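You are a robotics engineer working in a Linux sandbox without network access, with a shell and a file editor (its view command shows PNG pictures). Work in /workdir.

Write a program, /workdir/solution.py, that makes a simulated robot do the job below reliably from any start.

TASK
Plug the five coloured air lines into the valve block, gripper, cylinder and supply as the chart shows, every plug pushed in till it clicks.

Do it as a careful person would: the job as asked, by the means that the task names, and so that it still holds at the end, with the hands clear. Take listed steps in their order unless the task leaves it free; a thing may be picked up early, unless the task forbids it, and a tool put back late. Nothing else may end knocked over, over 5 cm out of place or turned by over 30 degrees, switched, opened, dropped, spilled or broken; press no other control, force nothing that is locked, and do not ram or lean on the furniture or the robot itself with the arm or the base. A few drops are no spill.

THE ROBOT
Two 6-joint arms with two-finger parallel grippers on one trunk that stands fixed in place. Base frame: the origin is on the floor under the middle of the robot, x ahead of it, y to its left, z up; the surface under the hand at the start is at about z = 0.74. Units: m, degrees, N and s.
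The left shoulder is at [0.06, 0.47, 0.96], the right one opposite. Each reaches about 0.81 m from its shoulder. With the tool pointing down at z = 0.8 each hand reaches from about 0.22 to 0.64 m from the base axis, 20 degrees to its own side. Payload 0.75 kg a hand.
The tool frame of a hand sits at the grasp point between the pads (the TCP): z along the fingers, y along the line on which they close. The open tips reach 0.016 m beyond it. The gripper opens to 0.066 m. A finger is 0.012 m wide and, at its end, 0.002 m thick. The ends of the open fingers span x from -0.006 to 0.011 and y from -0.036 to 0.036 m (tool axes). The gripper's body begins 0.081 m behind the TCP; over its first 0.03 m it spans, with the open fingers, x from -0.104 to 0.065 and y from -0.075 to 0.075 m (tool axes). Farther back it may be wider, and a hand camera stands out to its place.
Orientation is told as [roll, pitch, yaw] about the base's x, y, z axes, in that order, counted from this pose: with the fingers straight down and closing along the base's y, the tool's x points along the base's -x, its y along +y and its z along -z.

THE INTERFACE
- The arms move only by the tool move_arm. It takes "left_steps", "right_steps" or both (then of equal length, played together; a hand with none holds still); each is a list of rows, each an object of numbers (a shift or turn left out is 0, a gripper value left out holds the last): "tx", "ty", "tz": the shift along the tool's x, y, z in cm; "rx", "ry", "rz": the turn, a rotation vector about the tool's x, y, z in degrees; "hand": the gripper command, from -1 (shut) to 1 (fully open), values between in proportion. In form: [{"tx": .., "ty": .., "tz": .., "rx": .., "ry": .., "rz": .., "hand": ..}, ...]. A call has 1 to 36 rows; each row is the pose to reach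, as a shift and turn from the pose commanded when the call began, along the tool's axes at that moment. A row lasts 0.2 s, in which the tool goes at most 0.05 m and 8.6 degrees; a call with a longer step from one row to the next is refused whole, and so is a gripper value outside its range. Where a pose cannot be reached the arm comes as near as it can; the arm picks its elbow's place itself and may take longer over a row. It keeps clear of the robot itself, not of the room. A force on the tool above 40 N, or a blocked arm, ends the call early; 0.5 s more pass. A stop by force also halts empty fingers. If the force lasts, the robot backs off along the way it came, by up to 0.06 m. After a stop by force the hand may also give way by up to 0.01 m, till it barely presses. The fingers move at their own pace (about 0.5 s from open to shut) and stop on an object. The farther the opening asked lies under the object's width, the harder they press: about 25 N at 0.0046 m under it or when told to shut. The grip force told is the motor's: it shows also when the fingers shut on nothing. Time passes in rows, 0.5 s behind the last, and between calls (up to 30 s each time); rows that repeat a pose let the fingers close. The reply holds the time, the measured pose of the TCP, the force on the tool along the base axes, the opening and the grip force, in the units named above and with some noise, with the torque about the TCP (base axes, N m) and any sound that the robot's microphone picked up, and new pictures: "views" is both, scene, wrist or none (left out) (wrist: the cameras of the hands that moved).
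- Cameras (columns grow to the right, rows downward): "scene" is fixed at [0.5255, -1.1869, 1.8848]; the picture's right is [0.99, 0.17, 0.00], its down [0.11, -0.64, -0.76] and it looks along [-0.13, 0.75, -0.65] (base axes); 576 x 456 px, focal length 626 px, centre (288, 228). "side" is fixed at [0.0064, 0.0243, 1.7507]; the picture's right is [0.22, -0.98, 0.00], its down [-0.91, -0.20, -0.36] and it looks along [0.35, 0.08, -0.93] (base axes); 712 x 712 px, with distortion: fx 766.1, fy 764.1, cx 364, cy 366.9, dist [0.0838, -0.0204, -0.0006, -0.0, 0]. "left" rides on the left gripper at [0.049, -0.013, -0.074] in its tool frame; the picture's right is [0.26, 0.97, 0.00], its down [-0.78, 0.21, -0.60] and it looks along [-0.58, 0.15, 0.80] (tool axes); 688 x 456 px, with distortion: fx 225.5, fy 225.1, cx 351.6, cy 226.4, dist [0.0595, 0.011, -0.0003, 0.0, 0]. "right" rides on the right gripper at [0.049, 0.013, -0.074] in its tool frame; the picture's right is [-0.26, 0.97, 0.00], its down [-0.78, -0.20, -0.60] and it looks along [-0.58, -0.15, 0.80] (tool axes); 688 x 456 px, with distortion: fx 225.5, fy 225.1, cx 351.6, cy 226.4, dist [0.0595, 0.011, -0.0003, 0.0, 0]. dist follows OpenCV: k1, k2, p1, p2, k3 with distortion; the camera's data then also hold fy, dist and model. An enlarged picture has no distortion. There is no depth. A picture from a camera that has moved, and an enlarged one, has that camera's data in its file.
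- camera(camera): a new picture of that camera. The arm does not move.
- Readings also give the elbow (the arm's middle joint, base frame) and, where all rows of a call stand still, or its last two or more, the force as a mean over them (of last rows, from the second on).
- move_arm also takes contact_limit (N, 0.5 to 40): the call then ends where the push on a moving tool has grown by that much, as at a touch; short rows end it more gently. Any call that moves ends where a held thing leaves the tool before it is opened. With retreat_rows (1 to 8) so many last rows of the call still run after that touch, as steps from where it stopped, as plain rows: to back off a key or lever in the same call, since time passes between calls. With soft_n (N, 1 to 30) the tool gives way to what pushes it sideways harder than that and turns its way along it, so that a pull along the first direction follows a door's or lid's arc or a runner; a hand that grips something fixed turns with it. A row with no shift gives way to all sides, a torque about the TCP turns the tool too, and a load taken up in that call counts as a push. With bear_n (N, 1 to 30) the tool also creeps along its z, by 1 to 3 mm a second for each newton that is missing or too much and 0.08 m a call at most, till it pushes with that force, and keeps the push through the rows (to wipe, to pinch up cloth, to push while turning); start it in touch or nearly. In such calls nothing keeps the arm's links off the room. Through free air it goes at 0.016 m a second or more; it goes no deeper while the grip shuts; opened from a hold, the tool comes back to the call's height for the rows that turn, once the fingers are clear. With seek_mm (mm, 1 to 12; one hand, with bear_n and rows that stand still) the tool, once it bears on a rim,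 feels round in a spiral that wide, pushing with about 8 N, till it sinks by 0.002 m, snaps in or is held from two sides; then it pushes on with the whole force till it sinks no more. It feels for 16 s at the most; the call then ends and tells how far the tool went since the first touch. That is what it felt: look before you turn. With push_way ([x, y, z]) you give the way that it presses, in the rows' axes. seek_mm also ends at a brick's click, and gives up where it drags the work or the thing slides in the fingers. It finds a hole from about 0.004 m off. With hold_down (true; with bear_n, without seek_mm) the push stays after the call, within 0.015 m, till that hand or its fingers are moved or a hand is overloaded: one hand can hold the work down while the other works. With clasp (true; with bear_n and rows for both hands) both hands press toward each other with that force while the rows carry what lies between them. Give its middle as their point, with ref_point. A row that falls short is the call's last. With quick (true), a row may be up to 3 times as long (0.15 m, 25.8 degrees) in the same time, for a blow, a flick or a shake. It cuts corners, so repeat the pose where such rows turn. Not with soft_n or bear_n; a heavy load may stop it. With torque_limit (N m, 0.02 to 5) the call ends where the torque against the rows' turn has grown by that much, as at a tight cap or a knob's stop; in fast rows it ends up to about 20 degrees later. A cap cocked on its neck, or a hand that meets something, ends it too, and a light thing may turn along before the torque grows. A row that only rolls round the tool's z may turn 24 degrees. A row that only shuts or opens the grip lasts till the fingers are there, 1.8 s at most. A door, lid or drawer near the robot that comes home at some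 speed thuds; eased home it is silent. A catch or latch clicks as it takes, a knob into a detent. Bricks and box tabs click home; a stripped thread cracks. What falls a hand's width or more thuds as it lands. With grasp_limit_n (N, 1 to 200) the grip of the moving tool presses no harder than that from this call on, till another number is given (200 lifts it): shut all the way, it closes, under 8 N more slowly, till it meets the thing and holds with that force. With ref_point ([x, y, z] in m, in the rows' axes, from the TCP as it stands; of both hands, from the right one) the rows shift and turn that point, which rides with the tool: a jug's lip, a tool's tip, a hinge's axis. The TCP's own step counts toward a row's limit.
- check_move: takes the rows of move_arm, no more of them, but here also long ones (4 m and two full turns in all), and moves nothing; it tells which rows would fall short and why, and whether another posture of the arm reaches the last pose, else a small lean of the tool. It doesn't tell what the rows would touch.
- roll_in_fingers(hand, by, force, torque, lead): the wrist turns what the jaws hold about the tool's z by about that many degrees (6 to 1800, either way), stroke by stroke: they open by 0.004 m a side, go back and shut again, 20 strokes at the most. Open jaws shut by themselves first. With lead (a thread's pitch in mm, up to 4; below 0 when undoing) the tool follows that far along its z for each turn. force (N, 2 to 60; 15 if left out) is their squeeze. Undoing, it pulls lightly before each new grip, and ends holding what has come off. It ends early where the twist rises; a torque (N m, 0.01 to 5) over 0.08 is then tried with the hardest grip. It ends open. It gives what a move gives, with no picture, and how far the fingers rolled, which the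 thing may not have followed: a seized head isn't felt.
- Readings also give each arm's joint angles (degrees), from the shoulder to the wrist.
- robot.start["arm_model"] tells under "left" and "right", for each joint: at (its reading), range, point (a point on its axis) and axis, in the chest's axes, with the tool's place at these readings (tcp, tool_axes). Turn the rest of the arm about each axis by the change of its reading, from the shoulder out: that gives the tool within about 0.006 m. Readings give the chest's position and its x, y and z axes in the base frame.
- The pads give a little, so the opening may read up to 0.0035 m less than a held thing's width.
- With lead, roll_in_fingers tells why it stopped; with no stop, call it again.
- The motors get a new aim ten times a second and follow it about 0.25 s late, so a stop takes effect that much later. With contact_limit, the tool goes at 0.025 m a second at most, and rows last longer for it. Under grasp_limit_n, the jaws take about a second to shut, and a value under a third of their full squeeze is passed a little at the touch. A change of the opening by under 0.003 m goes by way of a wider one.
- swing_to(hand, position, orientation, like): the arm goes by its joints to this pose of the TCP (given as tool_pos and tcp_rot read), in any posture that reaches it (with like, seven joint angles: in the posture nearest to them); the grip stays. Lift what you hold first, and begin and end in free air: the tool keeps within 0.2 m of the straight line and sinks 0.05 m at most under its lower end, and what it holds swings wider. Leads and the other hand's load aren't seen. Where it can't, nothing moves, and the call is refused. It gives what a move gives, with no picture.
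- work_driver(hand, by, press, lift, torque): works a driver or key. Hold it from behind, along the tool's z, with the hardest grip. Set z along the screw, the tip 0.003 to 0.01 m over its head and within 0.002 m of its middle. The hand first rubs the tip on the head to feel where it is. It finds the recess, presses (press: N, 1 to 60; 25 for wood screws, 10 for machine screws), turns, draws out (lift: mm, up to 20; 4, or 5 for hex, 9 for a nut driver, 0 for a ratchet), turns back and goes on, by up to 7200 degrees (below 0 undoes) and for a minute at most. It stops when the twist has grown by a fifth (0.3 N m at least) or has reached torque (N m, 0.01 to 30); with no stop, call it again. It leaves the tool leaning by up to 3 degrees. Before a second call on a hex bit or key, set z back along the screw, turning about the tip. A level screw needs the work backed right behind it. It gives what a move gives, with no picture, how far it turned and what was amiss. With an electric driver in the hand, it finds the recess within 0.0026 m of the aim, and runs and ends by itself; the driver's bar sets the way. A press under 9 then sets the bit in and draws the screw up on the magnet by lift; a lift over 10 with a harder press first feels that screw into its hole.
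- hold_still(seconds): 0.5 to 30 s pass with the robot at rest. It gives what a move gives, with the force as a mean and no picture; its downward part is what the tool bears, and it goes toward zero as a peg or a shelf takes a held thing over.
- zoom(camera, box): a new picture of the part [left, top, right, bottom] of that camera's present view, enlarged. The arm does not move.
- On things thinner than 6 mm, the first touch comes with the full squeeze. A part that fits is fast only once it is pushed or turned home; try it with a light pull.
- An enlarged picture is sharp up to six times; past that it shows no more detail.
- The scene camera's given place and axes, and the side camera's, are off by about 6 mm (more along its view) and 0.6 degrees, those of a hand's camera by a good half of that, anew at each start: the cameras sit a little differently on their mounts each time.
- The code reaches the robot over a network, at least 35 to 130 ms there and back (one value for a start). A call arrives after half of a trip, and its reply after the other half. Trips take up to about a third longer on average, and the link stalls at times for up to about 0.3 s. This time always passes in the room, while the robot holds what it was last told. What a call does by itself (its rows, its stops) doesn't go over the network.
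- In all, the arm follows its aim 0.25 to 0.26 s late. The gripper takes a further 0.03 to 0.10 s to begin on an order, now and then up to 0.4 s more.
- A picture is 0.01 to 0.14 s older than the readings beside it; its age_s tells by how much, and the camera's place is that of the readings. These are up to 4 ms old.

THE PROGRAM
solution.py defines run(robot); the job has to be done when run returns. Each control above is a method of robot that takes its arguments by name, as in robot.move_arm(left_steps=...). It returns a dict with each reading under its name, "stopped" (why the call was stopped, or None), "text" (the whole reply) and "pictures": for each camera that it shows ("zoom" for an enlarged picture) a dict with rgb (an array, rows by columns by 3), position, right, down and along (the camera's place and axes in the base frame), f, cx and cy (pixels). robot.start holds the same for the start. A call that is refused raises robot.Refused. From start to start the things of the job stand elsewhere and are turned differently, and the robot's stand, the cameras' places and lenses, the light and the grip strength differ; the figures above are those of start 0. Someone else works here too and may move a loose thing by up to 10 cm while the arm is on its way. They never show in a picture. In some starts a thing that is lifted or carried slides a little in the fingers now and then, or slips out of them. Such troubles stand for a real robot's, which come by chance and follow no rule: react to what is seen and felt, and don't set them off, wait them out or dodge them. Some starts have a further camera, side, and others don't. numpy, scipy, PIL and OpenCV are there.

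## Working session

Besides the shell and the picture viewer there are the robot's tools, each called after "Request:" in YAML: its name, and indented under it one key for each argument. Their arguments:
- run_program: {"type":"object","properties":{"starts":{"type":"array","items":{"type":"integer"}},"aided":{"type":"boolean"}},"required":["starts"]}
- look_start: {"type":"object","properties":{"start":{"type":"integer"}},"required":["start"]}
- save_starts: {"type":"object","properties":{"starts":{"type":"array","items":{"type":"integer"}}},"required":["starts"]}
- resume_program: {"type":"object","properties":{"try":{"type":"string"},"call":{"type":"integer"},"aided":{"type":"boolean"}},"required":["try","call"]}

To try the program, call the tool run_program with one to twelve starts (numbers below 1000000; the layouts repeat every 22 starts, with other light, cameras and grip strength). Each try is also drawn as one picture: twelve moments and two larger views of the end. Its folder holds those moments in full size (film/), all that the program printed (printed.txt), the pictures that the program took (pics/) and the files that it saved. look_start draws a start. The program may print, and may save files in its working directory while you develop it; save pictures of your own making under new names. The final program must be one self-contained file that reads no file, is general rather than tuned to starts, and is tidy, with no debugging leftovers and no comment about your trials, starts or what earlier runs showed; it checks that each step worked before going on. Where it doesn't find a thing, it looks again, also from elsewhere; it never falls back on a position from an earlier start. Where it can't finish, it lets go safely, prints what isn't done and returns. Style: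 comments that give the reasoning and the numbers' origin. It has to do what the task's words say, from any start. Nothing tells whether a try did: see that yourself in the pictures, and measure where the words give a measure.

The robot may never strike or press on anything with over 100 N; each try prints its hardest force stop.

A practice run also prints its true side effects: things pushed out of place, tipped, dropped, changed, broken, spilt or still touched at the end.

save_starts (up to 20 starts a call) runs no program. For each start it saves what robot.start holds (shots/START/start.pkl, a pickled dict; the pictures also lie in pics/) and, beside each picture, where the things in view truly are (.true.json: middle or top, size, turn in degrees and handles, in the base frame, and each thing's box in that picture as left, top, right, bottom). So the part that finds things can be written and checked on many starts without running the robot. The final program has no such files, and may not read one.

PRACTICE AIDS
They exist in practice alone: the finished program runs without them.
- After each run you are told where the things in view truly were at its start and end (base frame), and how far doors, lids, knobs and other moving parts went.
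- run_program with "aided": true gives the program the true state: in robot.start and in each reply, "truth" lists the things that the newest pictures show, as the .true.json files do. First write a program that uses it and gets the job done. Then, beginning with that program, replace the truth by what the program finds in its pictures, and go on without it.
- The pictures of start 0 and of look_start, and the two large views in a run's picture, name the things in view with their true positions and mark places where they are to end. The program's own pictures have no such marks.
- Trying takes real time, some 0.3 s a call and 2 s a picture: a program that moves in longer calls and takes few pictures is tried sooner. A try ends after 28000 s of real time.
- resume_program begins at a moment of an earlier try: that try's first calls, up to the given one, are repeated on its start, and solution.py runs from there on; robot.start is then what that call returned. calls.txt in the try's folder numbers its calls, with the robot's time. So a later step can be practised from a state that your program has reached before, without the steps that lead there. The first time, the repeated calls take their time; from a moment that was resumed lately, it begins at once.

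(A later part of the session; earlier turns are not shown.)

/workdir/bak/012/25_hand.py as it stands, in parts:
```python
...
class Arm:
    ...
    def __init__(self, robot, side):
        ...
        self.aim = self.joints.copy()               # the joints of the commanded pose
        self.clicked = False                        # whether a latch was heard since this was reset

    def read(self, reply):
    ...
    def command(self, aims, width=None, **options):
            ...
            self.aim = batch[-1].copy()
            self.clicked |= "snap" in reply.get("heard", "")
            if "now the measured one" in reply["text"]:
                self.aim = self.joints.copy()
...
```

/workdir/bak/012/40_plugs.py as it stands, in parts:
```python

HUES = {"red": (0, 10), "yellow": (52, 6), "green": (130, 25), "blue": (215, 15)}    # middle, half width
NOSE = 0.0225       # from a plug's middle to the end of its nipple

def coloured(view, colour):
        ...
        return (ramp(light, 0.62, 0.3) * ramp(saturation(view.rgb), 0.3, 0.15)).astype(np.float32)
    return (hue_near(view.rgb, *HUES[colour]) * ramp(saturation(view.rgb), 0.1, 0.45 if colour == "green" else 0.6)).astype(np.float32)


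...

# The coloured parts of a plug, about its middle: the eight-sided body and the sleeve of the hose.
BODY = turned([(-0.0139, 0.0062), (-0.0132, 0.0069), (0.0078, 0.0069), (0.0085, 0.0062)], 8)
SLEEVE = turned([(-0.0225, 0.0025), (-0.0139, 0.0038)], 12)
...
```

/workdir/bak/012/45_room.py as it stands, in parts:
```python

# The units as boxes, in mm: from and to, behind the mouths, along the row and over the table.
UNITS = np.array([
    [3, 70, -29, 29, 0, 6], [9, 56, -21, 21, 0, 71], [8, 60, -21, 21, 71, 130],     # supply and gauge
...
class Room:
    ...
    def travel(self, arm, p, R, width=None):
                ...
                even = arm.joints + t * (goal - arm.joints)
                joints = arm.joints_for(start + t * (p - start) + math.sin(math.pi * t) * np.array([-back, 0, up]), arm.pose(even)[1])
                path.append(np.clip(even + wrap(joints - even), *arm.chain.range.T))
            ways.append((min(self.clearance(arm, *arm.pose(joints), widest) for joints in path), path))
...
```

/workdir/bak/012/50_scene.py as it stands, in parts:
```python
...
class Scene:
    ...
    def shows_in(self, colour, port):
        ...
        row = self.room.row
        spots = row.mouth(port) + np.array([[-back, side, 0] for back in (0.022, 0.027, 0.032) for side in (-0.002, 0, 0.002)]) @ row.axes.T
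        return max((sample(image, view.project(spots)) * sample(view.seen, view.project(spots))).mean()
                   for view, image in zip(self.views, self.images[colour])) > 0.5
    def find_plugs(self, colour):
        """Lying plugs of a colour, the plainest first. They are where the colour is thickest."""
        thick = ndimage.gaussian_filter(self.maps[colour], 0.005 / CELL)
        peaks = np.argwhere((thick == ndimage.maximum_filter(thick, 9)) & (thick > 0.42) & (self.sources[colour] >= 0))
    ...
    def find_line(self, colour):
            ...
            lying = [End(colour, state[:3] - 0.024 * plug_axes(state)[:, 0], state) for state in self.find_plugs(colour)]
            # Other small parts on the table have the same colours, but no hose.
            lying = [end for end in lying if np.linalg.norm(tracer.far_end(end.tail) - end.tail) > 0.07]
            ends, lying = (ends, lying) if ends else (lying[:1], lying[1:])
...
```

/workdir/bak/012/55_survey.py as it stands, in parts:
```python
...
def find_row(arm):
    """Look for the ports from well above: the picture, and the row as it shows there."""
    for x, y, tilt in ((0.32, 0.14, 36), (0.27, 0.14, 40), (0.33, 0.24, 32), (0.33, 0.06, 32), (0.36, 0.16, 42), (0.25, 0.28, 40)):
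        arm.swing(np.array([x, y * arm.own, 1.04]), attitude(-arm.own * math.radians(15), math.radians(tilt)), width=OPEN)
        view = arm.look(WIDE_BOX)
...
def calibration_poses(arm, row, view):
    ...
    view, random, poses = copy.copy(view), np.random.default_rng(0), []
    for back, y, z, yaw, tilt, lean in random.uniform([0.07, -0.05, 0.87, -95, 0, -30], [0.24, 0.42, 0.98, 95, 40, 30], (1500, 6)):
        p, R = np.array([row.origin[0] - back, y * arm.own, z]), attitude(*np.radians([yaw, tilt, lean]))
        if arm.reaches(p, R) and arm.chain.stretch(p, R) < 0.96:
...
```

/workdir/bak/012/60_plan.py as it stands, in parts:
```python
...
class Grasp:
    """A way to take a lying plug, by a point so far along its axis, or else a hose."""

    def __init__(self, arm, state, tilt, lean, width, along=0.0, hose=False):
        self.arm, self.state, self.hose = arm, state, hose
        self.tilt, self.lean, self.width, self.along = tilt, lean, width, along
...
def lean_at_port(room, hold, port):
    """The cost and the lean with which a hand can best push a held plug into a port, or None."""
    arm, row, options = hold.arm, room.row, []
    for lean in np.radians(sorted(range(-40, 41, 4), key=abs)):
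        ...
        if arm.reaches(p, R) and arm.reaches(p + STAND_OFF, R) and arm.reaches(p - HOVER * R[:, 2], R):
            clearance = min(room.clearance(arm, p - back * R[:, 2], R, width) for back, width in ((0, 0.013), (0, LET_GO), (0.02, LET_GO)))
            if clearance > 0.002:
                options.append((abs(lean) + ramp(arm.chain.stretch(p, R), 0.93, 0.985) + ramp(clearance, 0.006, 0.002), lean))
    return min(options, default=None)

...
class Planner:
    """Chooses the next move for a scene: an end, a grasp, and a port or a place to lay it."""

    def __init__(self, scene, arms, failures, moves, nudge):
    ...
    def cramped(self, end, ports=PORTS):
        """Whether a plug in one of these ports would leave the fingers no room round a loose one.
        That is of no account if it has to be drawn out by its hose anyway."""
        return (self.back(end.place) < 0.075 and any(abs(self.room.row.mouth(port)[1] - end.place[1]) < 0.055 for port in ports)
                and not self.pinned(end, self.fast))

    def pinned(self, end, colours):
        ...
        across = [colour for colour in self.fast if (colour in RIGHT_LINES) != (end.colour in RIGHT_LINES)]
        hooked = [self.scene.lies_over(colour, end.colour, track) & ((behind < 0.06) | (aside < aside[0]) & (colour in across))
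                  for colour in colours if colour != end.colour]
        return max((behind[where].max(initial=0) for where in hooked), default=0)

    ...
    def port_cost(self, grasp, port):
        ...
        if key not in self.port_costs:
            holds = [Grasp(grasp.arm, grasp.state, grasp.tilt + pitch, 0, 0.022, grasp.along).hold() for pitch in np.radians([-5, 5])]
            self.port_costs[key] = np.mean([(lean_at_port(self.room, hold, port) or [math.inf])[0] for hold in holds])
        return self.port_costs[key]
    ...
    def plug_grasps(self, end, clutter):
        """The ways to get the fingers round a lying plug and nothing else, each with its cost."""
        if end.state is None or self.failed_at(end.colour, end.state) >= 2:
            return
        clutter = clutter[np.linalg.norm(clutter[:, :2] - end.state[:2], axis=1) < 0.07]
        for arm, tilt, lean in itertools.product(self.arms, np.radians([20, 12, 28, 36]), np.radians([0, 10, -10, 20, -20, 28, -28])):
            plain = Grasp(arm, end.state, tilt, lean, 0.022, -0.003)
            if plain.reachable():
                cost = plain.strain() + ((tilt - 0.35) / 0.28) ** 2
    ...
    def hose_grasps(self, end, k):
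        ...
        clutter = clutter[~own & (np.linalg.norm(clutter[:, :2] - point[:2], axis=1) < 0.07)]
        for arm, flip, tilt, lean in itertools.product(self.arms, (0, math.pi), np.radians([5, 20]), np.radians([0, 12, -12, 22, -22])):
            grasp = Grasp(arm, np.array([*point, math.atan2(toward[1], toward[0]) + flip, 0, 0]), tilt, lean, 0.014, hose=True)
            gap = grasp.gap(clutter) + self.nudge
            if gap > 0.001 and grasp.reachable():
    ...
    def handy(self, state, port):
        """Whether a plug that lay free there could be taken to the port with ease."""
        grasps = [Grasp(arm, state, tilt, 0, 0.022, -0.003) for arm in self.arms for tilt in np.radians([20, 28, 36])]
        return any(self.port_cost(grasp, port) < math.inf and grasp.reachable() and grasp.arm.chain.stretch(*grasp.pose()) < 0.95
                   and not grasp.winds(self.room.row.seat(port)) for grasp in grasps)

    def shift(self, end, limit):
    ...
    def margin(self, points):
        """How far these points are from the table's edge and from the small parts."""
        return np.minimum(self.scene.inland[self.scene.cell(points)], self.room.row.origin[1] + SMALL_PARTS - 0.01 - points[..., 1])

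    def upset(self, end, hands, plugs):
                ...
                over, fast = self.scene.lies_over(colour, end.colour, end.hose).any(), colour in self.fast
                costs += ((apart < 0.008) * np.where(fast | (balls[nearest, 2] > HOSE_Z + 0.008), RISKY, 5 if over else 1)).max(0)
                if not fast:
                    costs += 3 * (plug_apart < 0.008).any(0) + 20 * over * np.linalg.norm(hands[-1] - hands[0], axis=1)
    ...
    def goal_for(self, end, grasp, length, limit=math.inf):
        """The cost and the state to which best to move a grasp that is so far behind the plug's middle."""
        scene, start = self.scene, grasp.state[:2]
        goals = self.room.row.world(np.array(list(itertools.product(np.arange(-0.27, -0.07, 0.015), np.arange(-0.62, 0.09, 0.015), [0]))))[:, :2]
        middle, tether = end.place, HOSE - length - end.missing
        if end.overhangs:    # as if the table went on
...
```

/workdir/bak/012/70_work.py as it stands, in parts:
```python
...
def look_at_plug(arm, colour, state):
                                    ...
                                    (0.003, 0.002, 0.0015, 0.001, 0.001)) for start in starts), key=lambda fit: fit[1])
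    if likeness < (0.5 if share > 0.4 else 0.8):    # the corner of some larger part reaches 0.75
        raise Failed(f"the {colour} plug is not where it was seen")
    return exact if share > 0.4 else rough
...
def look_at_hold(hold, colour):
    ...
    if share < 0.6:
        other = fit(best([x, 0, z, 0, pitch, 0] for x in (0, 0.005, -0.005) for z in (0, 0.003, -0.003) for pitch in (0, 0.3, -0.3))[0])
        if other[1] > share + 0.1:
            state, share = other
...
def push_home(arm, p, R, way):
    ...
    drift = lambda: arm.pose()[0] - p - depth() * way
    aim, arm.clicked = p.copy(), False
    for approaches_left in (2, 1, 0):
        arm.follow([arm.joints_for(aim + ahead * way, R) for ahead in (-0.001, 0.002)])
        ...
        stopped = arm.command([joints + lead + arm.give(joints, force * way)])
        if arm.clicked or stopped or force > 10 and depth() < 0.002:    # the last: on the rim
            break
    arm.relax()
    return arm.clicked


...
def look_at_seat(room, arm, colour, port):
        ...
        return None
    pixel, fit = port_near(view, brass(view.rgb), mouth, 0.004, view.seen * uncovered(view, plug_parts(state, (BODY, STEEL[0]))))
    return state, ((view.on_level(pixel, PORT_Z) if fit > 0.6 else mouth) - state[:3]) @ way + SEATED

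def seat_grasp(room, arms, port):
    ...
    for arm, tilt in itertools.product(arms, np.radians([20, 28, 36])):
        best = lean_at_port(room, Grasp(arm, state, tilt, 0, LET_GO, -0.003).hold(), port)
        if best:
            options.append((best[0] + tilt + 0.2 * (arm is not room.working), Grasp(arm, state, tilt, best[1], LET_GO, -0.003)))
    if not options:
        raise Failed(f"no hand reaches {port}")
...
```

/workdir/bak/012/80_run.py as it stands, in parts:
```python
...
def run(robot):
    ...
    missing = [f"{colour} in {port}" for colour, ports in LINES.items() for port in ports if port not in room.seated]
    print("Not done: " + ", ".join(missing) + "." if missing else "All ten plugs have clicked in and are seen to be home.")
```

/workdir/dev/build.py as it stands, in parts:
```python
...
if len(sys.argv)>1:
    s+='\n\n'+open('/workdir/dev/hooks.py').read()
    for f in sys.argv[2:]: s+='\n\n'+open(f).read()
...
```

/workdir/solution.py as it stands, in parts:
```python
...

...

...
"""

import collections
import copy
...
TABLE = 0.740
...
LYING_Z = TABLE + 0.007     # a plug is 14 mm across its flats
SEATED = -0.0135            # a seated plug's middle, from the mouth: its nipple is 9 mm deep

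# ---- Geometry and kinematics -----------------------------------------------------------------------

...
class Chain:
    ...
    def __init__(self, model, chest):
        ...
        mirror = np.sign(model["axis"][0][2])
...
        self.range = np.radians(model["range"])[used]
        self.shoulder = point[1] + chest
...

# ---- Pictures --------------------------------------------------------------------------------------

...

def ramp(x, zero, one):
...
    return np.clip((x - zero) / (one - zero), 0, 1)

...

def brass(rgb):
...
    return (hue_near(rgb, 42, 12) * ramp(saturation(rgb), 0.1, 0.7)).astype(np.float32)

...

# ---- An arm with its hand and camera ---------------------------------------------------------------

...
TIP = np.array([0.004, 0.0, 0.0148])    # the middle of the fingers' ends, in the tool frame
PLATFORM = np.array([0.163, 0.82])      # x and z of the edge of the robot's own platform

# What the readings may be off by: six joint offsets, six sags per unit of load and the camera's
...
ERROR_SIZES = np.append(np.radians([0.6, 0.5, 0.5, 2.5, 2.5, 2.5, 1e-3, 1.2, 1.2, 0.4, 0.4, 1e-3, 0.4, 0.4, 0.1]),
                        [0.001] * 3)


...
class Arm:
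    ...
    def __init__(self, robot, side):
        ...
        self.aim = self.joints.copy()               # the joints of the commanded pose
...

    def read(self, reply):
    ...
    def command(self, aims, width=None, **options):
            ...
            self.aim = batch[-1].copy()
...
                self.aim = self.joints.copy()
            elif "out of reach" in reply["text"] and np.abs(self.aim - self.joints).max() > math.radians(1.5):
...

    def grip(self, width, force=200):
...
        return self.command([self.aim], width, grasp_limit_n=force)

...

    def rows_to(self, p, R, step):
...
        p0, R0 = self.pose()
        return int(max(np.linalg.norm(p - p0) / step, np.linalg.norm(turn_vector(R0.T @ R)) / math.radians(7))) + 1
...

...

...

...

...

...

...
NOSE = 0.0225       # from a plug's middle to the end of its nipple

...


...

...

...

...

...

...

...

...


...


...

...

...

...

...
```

```bash
cd /workdir/dev; cat > /tmp/e2.py <<'E'
import sys; sys.path.insert(0,'/workdir/dev')
from ed import sub
def top(name,text):
    f=f'/workdir/src/{name}.py'; s=open(f).read().lstrip('\n'); open(f,'w').write(text+s)
def section(name,title): top(name,f'# {"-"*4} {title} {"-"*(94-len(title))}\n\n')

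top('00_head','''"""Plug the five coloured air lines into their ports, as the chart shows.

1. Each hand looks at the row of ports from several postures. That places the row, and tells how
   far the hand truly is from its readings.
2. Both hands look down on the table. In a map of it the plugs are found and the hoses traced.
3. One move is made: a plug is taken to its port and pushed in till its latch is heard, or, if it
   is hemmed in, it is first brought into the open. Then the table is looked at anew, so whatever
   has slipped, come out or been moved is simply found again.
4. When all ten are in, each is looked at closely, and pressed home if it stands out.

Lengths are in m, angles in radians and forces in N, unless they are said to be otherwise.
A pose is the tool's place p and axes R in the base frame.
"""

''')
section('05_job','The job')
section('10_arm','Geometry and kinematics')
section('20_view','Pictures')
section('25_hand','An arm with its hand and camera')
section('30_ports','Finding the ports')
section('35_calibrate','The row of ports as a gauge for the arms')
section('40_plugs','Finding plugs')
section('45_room','Keeping clear')
section('50_scene','The map of the table')
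section('55_survey','Looking round')
section('60_plan','Choosing a move')
section('70_work','Taking, laying down and plugging in')
section('80_run','The whole job')

sub('05_job','''PORT_Z = TABLE + 0.040
''','''PORT_Z = TABLE + 0.040      # all ports are level, at this height
''')
sub('10_arm','''        self.sign = np.array([mirror, 1, 1, mirror, 1, mirror])
''','''        self.sign = np.array([mirror, 1, 1, mirror, 1, mirror])    # one arm reads its rolls the other way
''')
sub('20_view','''def ramp(x, zero, one):
''','''def ramp(x, zero, one):
    """From 0 to 1 between these two values of x, and level beyond them."""
''')
sub('20_view','''def brass(rgb):
''','''def brass(rgb):
    """1 on the ports' brass, whose hue lies between the orange buttons' and the yellow line's."""
''')

# 25_hand
sub('25_hand','''PLATFORM = np.array([0.163, 0.82])      # x and z of the edge of the robot's own platform
''','''PLATFORM = np.array([0.163, 0.82])      # x and z of the edge of the robot's own platform

# What the readings may be off by: six joint offsets, six sags per unit of load and the camera's
# three turns on its mount, and the fingers' place on the wrist. Together they make up the 2 to
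# 6 degrees and the few millimetres that the robot's description speaks of.
ERROR_SIZES = np.append(np.radians([0.6, 0.5, 0.5, 2.5, 2.5, 2.5, 1e-3, 1.2, 1.2, 0.4, 0.4, 1e-3, 0.4, 0.4, 0.1]),
                        [0.001] * 3)
''')
sub('25_hand','''

# What the readings may be off by: six joint offsets, six sags per unit of load and the camera's
# three turns on its mount (radians), and the fingers' place on the wrist (m).
ERROR_SIZES = np.append(np.radians([0.6, 0.5, 0.5, 2.5, 2.5, 2.5, 1e-3, 1.2, 1.2, 0.4, 0.4, 1e-3, 0.4, 0.4, 0.1]), [0.001] * 3)
''','')
sub('25_hand','''        self.clicked = False                        # whether a latch was heard since this was reset
''','''        self.heard = ""                             # the sounds since this was last emptied
''')
sub('25_hand','''            self.clicked |= "snap" in reply.get("heard", "")
''','''            self.heard += reply.get("heard", "")
''')
sub('25_hand','''            if "now the measured one" in reply["text"]:
''','''            if "now the measured one" in reply["text"]:    # a stop resets the command
''')
sub('25_hand','''    def rows_to(self, p, R, step):
''','''    def rows_to(self, p, R, step):
        """How many rows of at most this length, and 7 degrees, it takes to a pose."""
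''')
sub('25_hand','''    def grip(self, width, force=200):
''','''    def grip(self, width, force=200):
        """Move the fingers only; 200 N means no limit."""
''')

# 40_plugs
sub('40_plugs','''HUES = {"red": (0, 10), "yellow": (52, 6), "green": (130, 25), "blue": (215, 15)}    # middle, half width
''','''HUES = {"red": (0, 10), "yellow": (52, 6), "green": (130, 25), "blue": (215, 15)}    # degrees: middle, half width
''')
sub('40_plugs','''    if colour == "black":
''','''    if colour == "black":    # colourless, and under half as bright as the table
''')
sub('40_plugs','''    return (hue_near(view.rgb, *HUES[colour]) * ramp(saturation(view.rgb), 0.1, 0.45 if colour == "green" else 0.6)).astype(np.float32)
''','''    full = 0.45 if colour == "green" else 0.6    # the green is duller than the others
    return (hue_near(view.rgb, *HUES[colour]) * ramp(saturation(view.rgb), 0.1, full)).astype(np.float32)
''')
sub('40_plugs','''# The coloured parts of a plug, about its middle: the eight-sided body and the sleeve of the hose.
''','''# A plug about its middle, as fitted to its outline: the eight-sided body and the sleeve of the hose,
# which have the line's colour, and the steel collar and nipple.
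''')
sub('40_plugs','''    Its body and sleeve must have the colour, some curve behind them too, and what is beside and
    before the body must not. Hidden spots tell nothing either way."""
''','''    Its body and sleeve must have the colour, some curve behind them too, and what is beside and
    before the body must not. Hidden spots tell nothing either way. The spots are given in mm."""
''')

# 45_room
sub('45_room','''# The units as boxes, in mm: from and to, behind the mouths, along the row and over the table.
''','''# The units as boxes, measured in mm: from and to, behind the mouths, along the row and over the table.
''')
sub('45_room','''                joints = arm.joints_for(start + t * (p - start) + math.sin(math.pi * t) * np.array([-back, 0, up]), arm.pose(even)[1])
''','''                bow = math.sin(math.pi * t) * np.array([-back, 0, up])
                joints = arm.joints_for(start + t * (p - start) + bow, arm.pose(even)[1])
''')
sub('45_room','''    def make_way(self, arm):
''','''    def make_way(self, arm):
        """Send the other arm to rest before this one works."""
''')

# 50_scene
sub('50_scene','''CELL = 0.002
''','''CELL = 0.002        # of the map: a 5 mm hose is two to three cells wide
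''')
sub('50_scene','''        spots = row.mouth(port) + np.array([[-back, side, 0] for back in (0.022, 0.027, 0.032) for side in (-0.002, 0, 0.002)]) @ row.axes.T
''','''        spots = np.array([[-back, side, 0] for back in (0.022, 0.027, 0.032) for side in (-0.002, 0, 0.002)])
        spots = row.mouth(port) + spots @ row.axes.T
''')
sub('50_scene','''                    balls.append([[*(end.state[:3] + x * plug_axes(end.state)[:, 0]), radius]
                                  for x, radius in ((-0.019, 0.004), (-0.009, 0.007), (-0.003, 0.007), (0.004, 0.007), (0.018, 0.004))])
''','''                    balls.append([[*(end.state[:3] + x * plug_axes(end.state)[:, 0]), radius] for x, radius in PLUG_BALLS])
''')
sub('50_scene','''SMALL_PARTS = 0.2   # this far left of the first port begin other parts in the lines' colours
''','''SMALL_PARTS = 0.2   # this far left of the first port begin other parts in the lines' colours
PLUG_BALLS = (-0.019, 0.004), (-0.009, 0.007), (-0.003, 0.007), (0.004, 0.007), (0.018, 0.004)    # x, radius
''')
sub('50_scene','''        """Lying plugs of a colour, the plainest first. They are where the colour is thickest."""
''','''        """Lying plugs of a colour, the plainest first. They are where the colour is thickest:
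        blurred over 5 mm, a hose reads under 0.4 and a plug 0.8."""
''')
sub('50_scene','''            # Other small parts on the table have the same colours, but no hose.
''','''            # A stray part may have the same colour, but it has no hose.
''')
sub('50_scene','''        if len(hose) < 30 and ends[0].state is None and not ends[0].port:
''','''        if len(hose) < 30 and ends[0].state is None and not ends[0].port:    # no plug, and a third of a hose at most
''')

# 55_survey
sub('55_survey','''    """Look for the ports from well above: the picture, and the row as it shows there."""
    for x, y, tilt in ((0.32, 0.14, 36), (0.27, 0.14, 40), (0.33, 0.24, 32), (0.33, 0.06, 32), (0.36, 0.16, 42), (0.25, 0.28, 40)):
''','''    """Look for the ports from well above, from one place after another till they show.
    Gives the picture, which bore in it is which port, and the row as it shows there."""
    for x, y, tilt in ((0.32, 0.14, 36), (0.27, 0.14, 40), (0.33, 0.24, 32),
                       (0.33, 0.06, 32), (0.36, 0.16, 42), (0.25, 0.28, 40)):
''')
sub('55_survey','''    for back, y, z, yaw, tilt, lean in random.uniform([0.07, -0.05, 0.87, -95, 0, -30], [0.24, 0.42, 0.98, 95, 40, 30], (1500, 6)):
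''','''    low, high = [0.07, -0.05, 0.87, -95, 0, -30], [0.24, 0.42, 0.98, 95, 40, 30]    # postures like those of the work
    for back, y, z, yaw, tilt, lean in random.uniform(low, high, (1500, 6)):
''')
sub('55_survey','''        for count in (7, 4, 4):
            for pose in sorted(''','''        for count in (7, 4, 4):    # seven pictures place the hand to about 1 mm; more are taken if they disagree
            for pose in sorted(''')

# 60_plan
sub('60_plan','''STAND_OFF = np.array''','''HEX_GRIP_PLACEHOLDER''') if False else None
sub('60_plan','''    """The cost and the lean with which a hand can best push a held plug into a port, or None."""
''','''    """The cost and the lean with which a hand can best push a held plug into a port, or None.
    It must also have room there to let go and to draw back."""
''')
sub('60_plan','''            clearance = min(room.clearance(arm, p - back * R[:, 2], R, width) for back, width in ((0, 0.013), (0, LET_GO), (0.02, LET_GO)))
            if clearance > 0.002:
                options.append((abs(lean) + ramp(arm.chain.stretch(p, R), 0.93, 0.985) + ramp(clearance, 0.006, 0.002), lean))
''','''            clearance = min(room.clearance(arm, p - back * R[:, 2], R, width)
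                            for back, width in ((0, 0.013), (0, LET_GO), (0.02, LET_GO)))
            if clearance > 0.002:    # twice the hand's error
                strain = ramp(arm.chain.stretch(p, R), 0.93, 0.985)
                options.append((abs(lean) + strain + ramp(clearance, 0.006, 0.002), lean))
''')
sub('60_plan','''    """Chooses the next move for a scene: an end, a grasp, and a port or a place to lay it."""
''','''    """Chooses the next move for a scene: an end, a grasp, and a port or a place to lay it.

    Choices are weighed by costs on one scale: about 1 for an awkward posture, 3 to 8 for what will
    take a further move to put right, and RISKY or more for what may pull a plug or drop a line."""
''')
sub('60_plan','''        self.fast = [colour for colour, ports in LINES.items() if self.room.seated.issuperset(ports)]
''','''        self.fast = [colour for colour, ports in LINES.items() if self.room.seated.issuperset(ports)]    # finished lines
''')
s=open('/workdir/src/60_plan.py').read()
a=s.index('    def choose(self):'); b=s.index('    def rank(self, way, end):')
s=s[:a]+'''    def choose(self):
        """First, ends are fetched into the open that could only get worse off: one that hangs over
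        the edge would run off the table, and one that is too near the units to be taken would be
        walled in by the plugs in their ports. Then the lines are taken in turn."""
        urgent = (end for end in self.loose if end.overhangs or self.cramped(end) and not self.direct(end, NOTHING))
        move = self.first_shift(urgent)
        if move:
            return move
        lines = []
        for colour in dict.fromkeys(end.colour for end in self.loose):
            ways = [(self.direct(end, self.scene.clutter(LINES, end)), end) for end in self.loose if end.colour == colour]
            lines.append(sorted(ways, key=lambda pair: self.rank(*pair)))
        for ways in sorted(lines, key=self.line_cost):
            way, end = ways[0]
            if way:
                port = self.port_for(end)
                return self.first_shift(self.due_before(end, port)) or (end, way[1], port)
            move = self.first_shift((end for _, end in ways), math.inf)
            if move:
                return move
        return self.first_shift(self.loose, math.inf, math.inf)

    def line_cost(self, ways):
        """Which line goes first, by its loose ends and their direct ways to a port: the lowest.

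        Each new loop covers more of the table, so a line is finished before the next is begun, and
        those nearest the units go first. A plug left under a loop of the row's other half must be
        drawn out again; with the three lines of the left half first, that leaves only two such."""
        ends = [end for _, end in ways]
        colour = ends[0].colour
        inland = min(self.scene.inland[self.scene.cell(end.tail)] for end in ends)
        return (sum(self.trouble(*pair) for pair in ways)
                - 35 * (len(ends) == 1) + 30 * min(self.back(end.tail) for end in ends) + 18 * (colour in RIGHT_LINES)
                + 4 * sum(self.cramped(end, LINES[colour]) for end in self.loose if end not in ends)
                + 4 * sum(colour == failed for failed, _ in self.failures) ** 2
                - 30 * ramp(inland, 0.025, 0.015))    # about to fall

    def due_before(self, end, port):
        """The ends to shift before a plug goes into a port: itself, if it lies under a finished
        loop, and those that it would leave cramped."""
        return [other for other in self.loose if (self.pinned(end, self.fast) if other is end else
                                                  self.cramped(other, PORTS if other is end.other else [port]))]

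'''+s[b:]
open('/workdir/src/60_plan.py','w').write(s)
sub('60_plan','''        """Whether a plug in one of these ports would leave the fingers no room round a loose one.
        That is of no account if it has to be drawn out by its hose anyway."""
        return (self.back(end.place) < 0.075 and any(abs(self.room.row.mouth(port)[1] - end.place[1]) < 0.055 for port in ports)
                and not self.pinned(end, self.fast))
''','''        """Whether a plug in one of these ports, which stands out 36 mm, would leave the fingers no
        room round a loose one. That is of no account if it must be drawn out by its hose anyway."""
        near = any(abs(self.room.row.mouth(port)[1] - end.place[1]) < 0.055 for port in ports)
        return near and self.back(end.place) < 0.075 and not self.pinned(end, self.fast)
''')
sub('60_plan','''        hooked = [self.scene.lies_over(colour, end.colour, track) & ((behind < 0.06) | (aside < aside[0]) & (colour in across))
                  for colour in colours if colour != end.colour]
''','''        hooked = [self.scene.lies_over(colour, end.colour, track)
                  & ((behind < 0.06) | (aside < aside[0]) & (colour in across)) for colour in colours if colour != end.colour]
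''')
sub('60_plan','''            holds = [Grasp(grasp.arm, grasp.state, grasp.tilt + pitch, 0, 0.022, grasp.along).hold() for pitch in np.radians([-5, 5])]
''','''            holds = [Grasp(grasp.arm, grasp.state, grasp.tilt + pitch, along=grasp.along).hold() for pitch in np.radians([-5, 5])]
''') if False else None
sub('60_plan','''    """A way to take a lying plug, by a point so far along its axis, or else a hose."""

    def __init__(self, arm, state, tilt, lean, width, along=0.0, hose=False):
''','''    """A way to take a lying plug, by a point so far along its axis, or else a hose. The plain one
    is at the middle of the plug's body, with 4 mm to spare on each side."""

    def __init__(self, arm, state, tilt, lean=0.0, width=0.022, along=-0.003, hose=False):
''')
sub('60_plan','''            holds = [Grasp(grasp.arm, grasp.state, grasp.tilt + pitch, 0, 0.022, grasp.along).hold() for pitch in np.radians([-5, 5])]
''','''            holds = [Grasp(grasp.arm, grasp.state, tilt, along=grasp.along).hold() for tilt in grasp.tilt + np.radians([-5, 5])]
''')
sub('60_plan','''        """The ways to get the fingers round a lying plug and nothing else, each with its cost."""
''','''        """The ways to get the fingers round a lying plug and nothing else, each with its cost.
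        At a tilt of 20 degrees the hand clears the units, and the port shows between the fingers."""
''')
sub('60_plan','''        for arm, tilt, lean in itertools.product(self.arms, np.radians([20, 12, 28, 36]), np.radians([0, 10, -10, 20, -20, 28, -28])):
            plain = Grasp(arm, end.state, tilt, lean, 0.022, -0.003)
''','''        tilts, leans = np.radians([20, 12, 28, 36]), np.radians([0, 10, -10, 20, -20, 28, -28])
        for arm, tilt, lean in itertools.product(self.arms, tilts, leans):
            plain = Grasp(arm, end.state, tilt, lean)
''')
sub('60_plan','''        for arm, flip, tilt, lean in itertools.product(self.arms, (0, math.pi), np.radians([5, 20]), np.radians([0, 12, -12, 22, -22])):
            grasp = Grasp(arm, np.array([*point, math.atan2(toward[1], toward[0]) + flip, 0, 0]), tilt, lean, 0.014, hose=True)
''','''        yaws = math.atan2(toward[1], toward[0]) + np.array([0, math.pi])
        for arm, yaw, tilt, lean in itertools.product(self.arms, yaws, np.radians([5, 20]), np.radians([0, 12, -12, 22, -22])):
            grasp = Grasp(arm, np.array([*point, yaw, 0, 0]), tilt, lean, width=0.014, along=0.0, hose=True)
''')
sub('60_plan','''        grasps = [Grasp(arm, state, tilt, 0, 0.022, -0.003) for arm in self.arms for tilt in np.radians([20, 28, 36])]
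        return any(self.port_cost(grasp, port) < math.inf and grasp.reachable() and grasp.arm.chain.stretch(*grasp.pose()) < 0.95
                   and not grasp.winds(self.room.row.seat(port)) for grasp in grasps)
''','''        grasps = [Grasp(arm, state, tilt) for arm in self.arms for tilt in np.radians([20, 28, 36])]
        return any(self.port_cost(grasp, port) < math.inf and grasp.reachable()
                   and grasp.arm.chain.stretch(*grasp.pose()) < 0.95 and not grasp.winds(self.room.row.seat(port))
                   for grasp in grasps)
''')
sub('60_plan','''        return np.minimum(self.scene.inland[self.scene.cell(points)], self.room.row.origin[1] + SMALL_PARTS - 0.01 - points[..., 1])
''','''        leftmost = self.room.row.origin[1] + SMALL_PARTS - 0.01
        return np.minimum(self.scene.inland[self.scene.cell(points)], leftmost - points[..., 1])
''')
sub('60_plan','''                costs += ((apart < 0.008) * np.where(fast | (balls[nearest, 2] > HOSE_Z + 0.008), RISKY, 5 if over else 1)).max(0)
''','''                raised = balls[nearest, 2] > HOSE_Z + 0.008
                costs += ((apart < 0.008) * np.where(fast | raised, RISKY, 5 if over else 1)).max(0)
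''')
sub('60_plan','''        """The cost and the state to which best to move a grasp that is so far behind the plug's middle."""
        scene, start = self.scene, grasp.state[:2]
        goals = self.room.row.world(np.array(list(itertools.product(np.arange(-0.27, -0.07, 0.015), np.arange(-0.62, 0.09, 0.015), [0]))))[:, :2]
''','''        """The cost and the state to which best to move a grasp that is so far behind the plug's middle.
        The plug is to end up near by, but 40 mm from other lines and 90 mm from the units and edges."""
        scene, start = self.scene, grasp.state[:2]
        goals = itertools.product(np.arange(-0.27, -0.07, 0.015), np.arange(-0.62, 0.09, 0.015), [0])    # before the row
        goals = self.room.row.world(np.array(list(goals)))[:, :2]
''')
sub('60_plan','''        if end.other.port:
            fine &=''','''        if end.other.port:    # the hose must stay slack
            fine &=''')

# 70_work
sub('70_work','''    if likeness < (0.5 if share > 0.4 else 0.8):    # the corner of some larger part reaches 0.75
''','''    if likeness < (0.5 if share > 0.4 else 0.8):    # without a fitting outline it must be very like a plug
''')
sub('70_work','''    fit = lambda start: fit_outline(sights, lambda state: hold.parts(view.tool, state), start,
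                                    np.array([0.0015, 0.0004, 0.0015, 0.015, 0.07, 0.1]), (0.004, 0.003, 0.002, 0.001, 0.001, 0.001))
''','''    doubt, reaches = np.array([0.0015, 0.0004, 0.0015, 0.015, 0.07, 0.1]), (0.004, 0.003, 0.002, 0.001, 0.001, 0.001)
    fit = lambda start: fit_outline(sights, lambda state: hold.parts(view.tool, state), start, doubt, reaches)
''')
sub('70_work','''        other = fit(best([x, 0, z, 0, pitch, 0] for x in (0, 0.005, -0.005) for z in (0, 0.003, -0.003) for pitch in (0, 0.3, -0.3))[0])
''','''        slips = itertools.product((0, 0.005, -0.005), (0, 0.003, -0.003), (0, 0.3, -0.3))
        other = fit(best([x, 0, z, 0, pitch, 0] for x, z, pitch in slips)[0])
''')
sub('70_work','''    pixel, fit = port_near(view, brass(view.rgb), mouth, 0.004, view.seen * uncovered(view, plug_parts(state, (BODY, STEEL[0]))))
''','''    seen = view.seen * uncovered(view, plug_parts(state, (BODY, STEEL[0])))
    pixel, fit = port_near(view, brass(view.rgb), mouth, 0.004, seen)
''')
sub('70_work','''    """From just before the pose with the nipple at the mouth, push in with a rising force till
    it clicks. Friction lets the joints follow unevenly, so the aim is moved against any drift."""
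''','''    """From just before the pose with the nipple at the mouth, push in with a rising force till
    it clicks. The latch takes some 12 N, and the joints' friction up to as much again; the robot
    stops at 40 N. Friction lets the joints follow unevenly, so the aim is moved against any drift."""
''')
sub('70_work','''    aim, arm.clicked = p.copy(), False
''','''    clicked = lambda: "snap" in arm.heard
    aim, arm.heard = p.copy(), ""
''')
sub('70_work','''    for ahead, force in ((5, 6), (8, 12), (9, 16), (10, 20), (11, 24), (11, 27), (11, 29)):
''','''    for ahead, force in ((5, 6), (8, 12), (9, 16), (10, 20), (11, 24), (11, 27), (11, 29)):    # mm and N
''')
sub('70_work','''        if arm.clicked or stopped or''','''        if clicked() or stopped or''')
sub('70_work','''    return arm.clicked
''','''    return clicked()
''')
sub('70_work','''        best = lean_at_port(room, Grasp(arm, state, tilt, 0, LET_GO, -0.003).hold(), port)
        if best:
            options.append((best[0] + tilt + 0.2 * (arm is not room.working), Grasp(arm, state, tilt, best[1], LET_GO, -0.003)))
''','''        best = lean_at_port(room, Grasp(arm, state, tilt).hold(), port)
        if best:
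            options.append((best[0] + tilt + 0.2 * (arm is not room.working), Grasp(arm, state, tilt, best[1], LET_GO)))
''')
sub('70_work','''        if seen is None or seen[1] < 0.0013 or not presses_left:
''','''        if seen is None or seen[1] < 0.0013 or not presses_left:    # its play in the bore may look like that much
''')

# 80_run
sub('80_run','''    for _ in range(50):
        try:''','''    for _ in range(50):    # ten moves plug in; the rest leave ample room for shifts and slips
        try:''')
sub('80_run','''                for port in PORTS:
                    check_seat(room, arms, port)
                if len(room.seated) == len(PORTS):
                    return
                continue
''','''                if all_home(room, arms):
                    return
                continue
''')
sub('80_run','''                failures.append((move[0].colour, move[1].state))
''','''                failures.append((move[0].colour, move[1].state))    # it counts as failed till it has worked
''')
sub('80_run','''        withdraw(room.working)


def run(robot):''','''        withdraw(room.working)
    print("Giving up, as the moves lead nowhere.")


def run(robot):''')
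sub('80_run','''def connect(arms, room):''','''def all_home(room, arms):
    """Check each plug, and listen that no latch lets go while a hand is among the hoses."""
    for arm in arms:
        arm.heard = ""
    for port in PORTS:
        check_seat(room, arms, port)
    return len(room.seated) == len(PORTS) and not any("pop" in arm.heard for arm in arms)


def connect(arms, room):''')
sub('80_run','''else "All ten plugs have clicked in and are seen to be home.")''','''else "All ten plugs have clicked in.")''')
E
python3 /tmp/e2.py && cd .. && python3 dev/build.py && awk 'length>128 {print FILENAME":"FNR": "length}' solution.py; grep -h "heard" runs/03*/log.txt | sed -E 's/.*heard //' | sort | uniq -c; grep -n "Grasp(" solution.py | cut -c1-150
```

```text
1792 lines
      2 pop
    479 snap
      1 thud, thud
      1 thud, thud, thud
1323:            holds = [Grasp(grasp.arm, grasp.state, tilt, along=grasp.along).hold() for tilt in grasp.tilt + np.radians([-5, 5])]
1338:            plain = Grasp(arm, end.state, tilt, lean)
1342:                    grasp = Grasp(arm, end.state, tilt, lean, width, along)
1357:            grasp = Grasp(arm, np.array([*point, yaw, 0, 0]), tilt, lean, width=0.014, along=0.0, hose=True)
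1382:        grasps = [Grasp(arm, state, tilt) for arm in self.arms for tilt in np.radians([20, 28, 36])]
1669:        best = lean_at_port(room, Grasp(arm, state, tilt).hold(), port)
1671:            options.append((best[0] + tilt + 0.2 * (arm is not room.working), Grasp(arm, state, tilt, best[1], LET_GO)))
```

```bash
cd /workdir/dev; python3 t_reg.py /tmp/reg_b.txt; diff /tmp/reg_a.txt /tmp/reg_b.txt && echo same; mkdir -p ../bak/013; cp ../src/*.py ../bak/013/; cd ..; python3 dev/build.py; grep -nE "open\(|pickle|truth|import os" solution.py
```

```text
same
1792 lines
```

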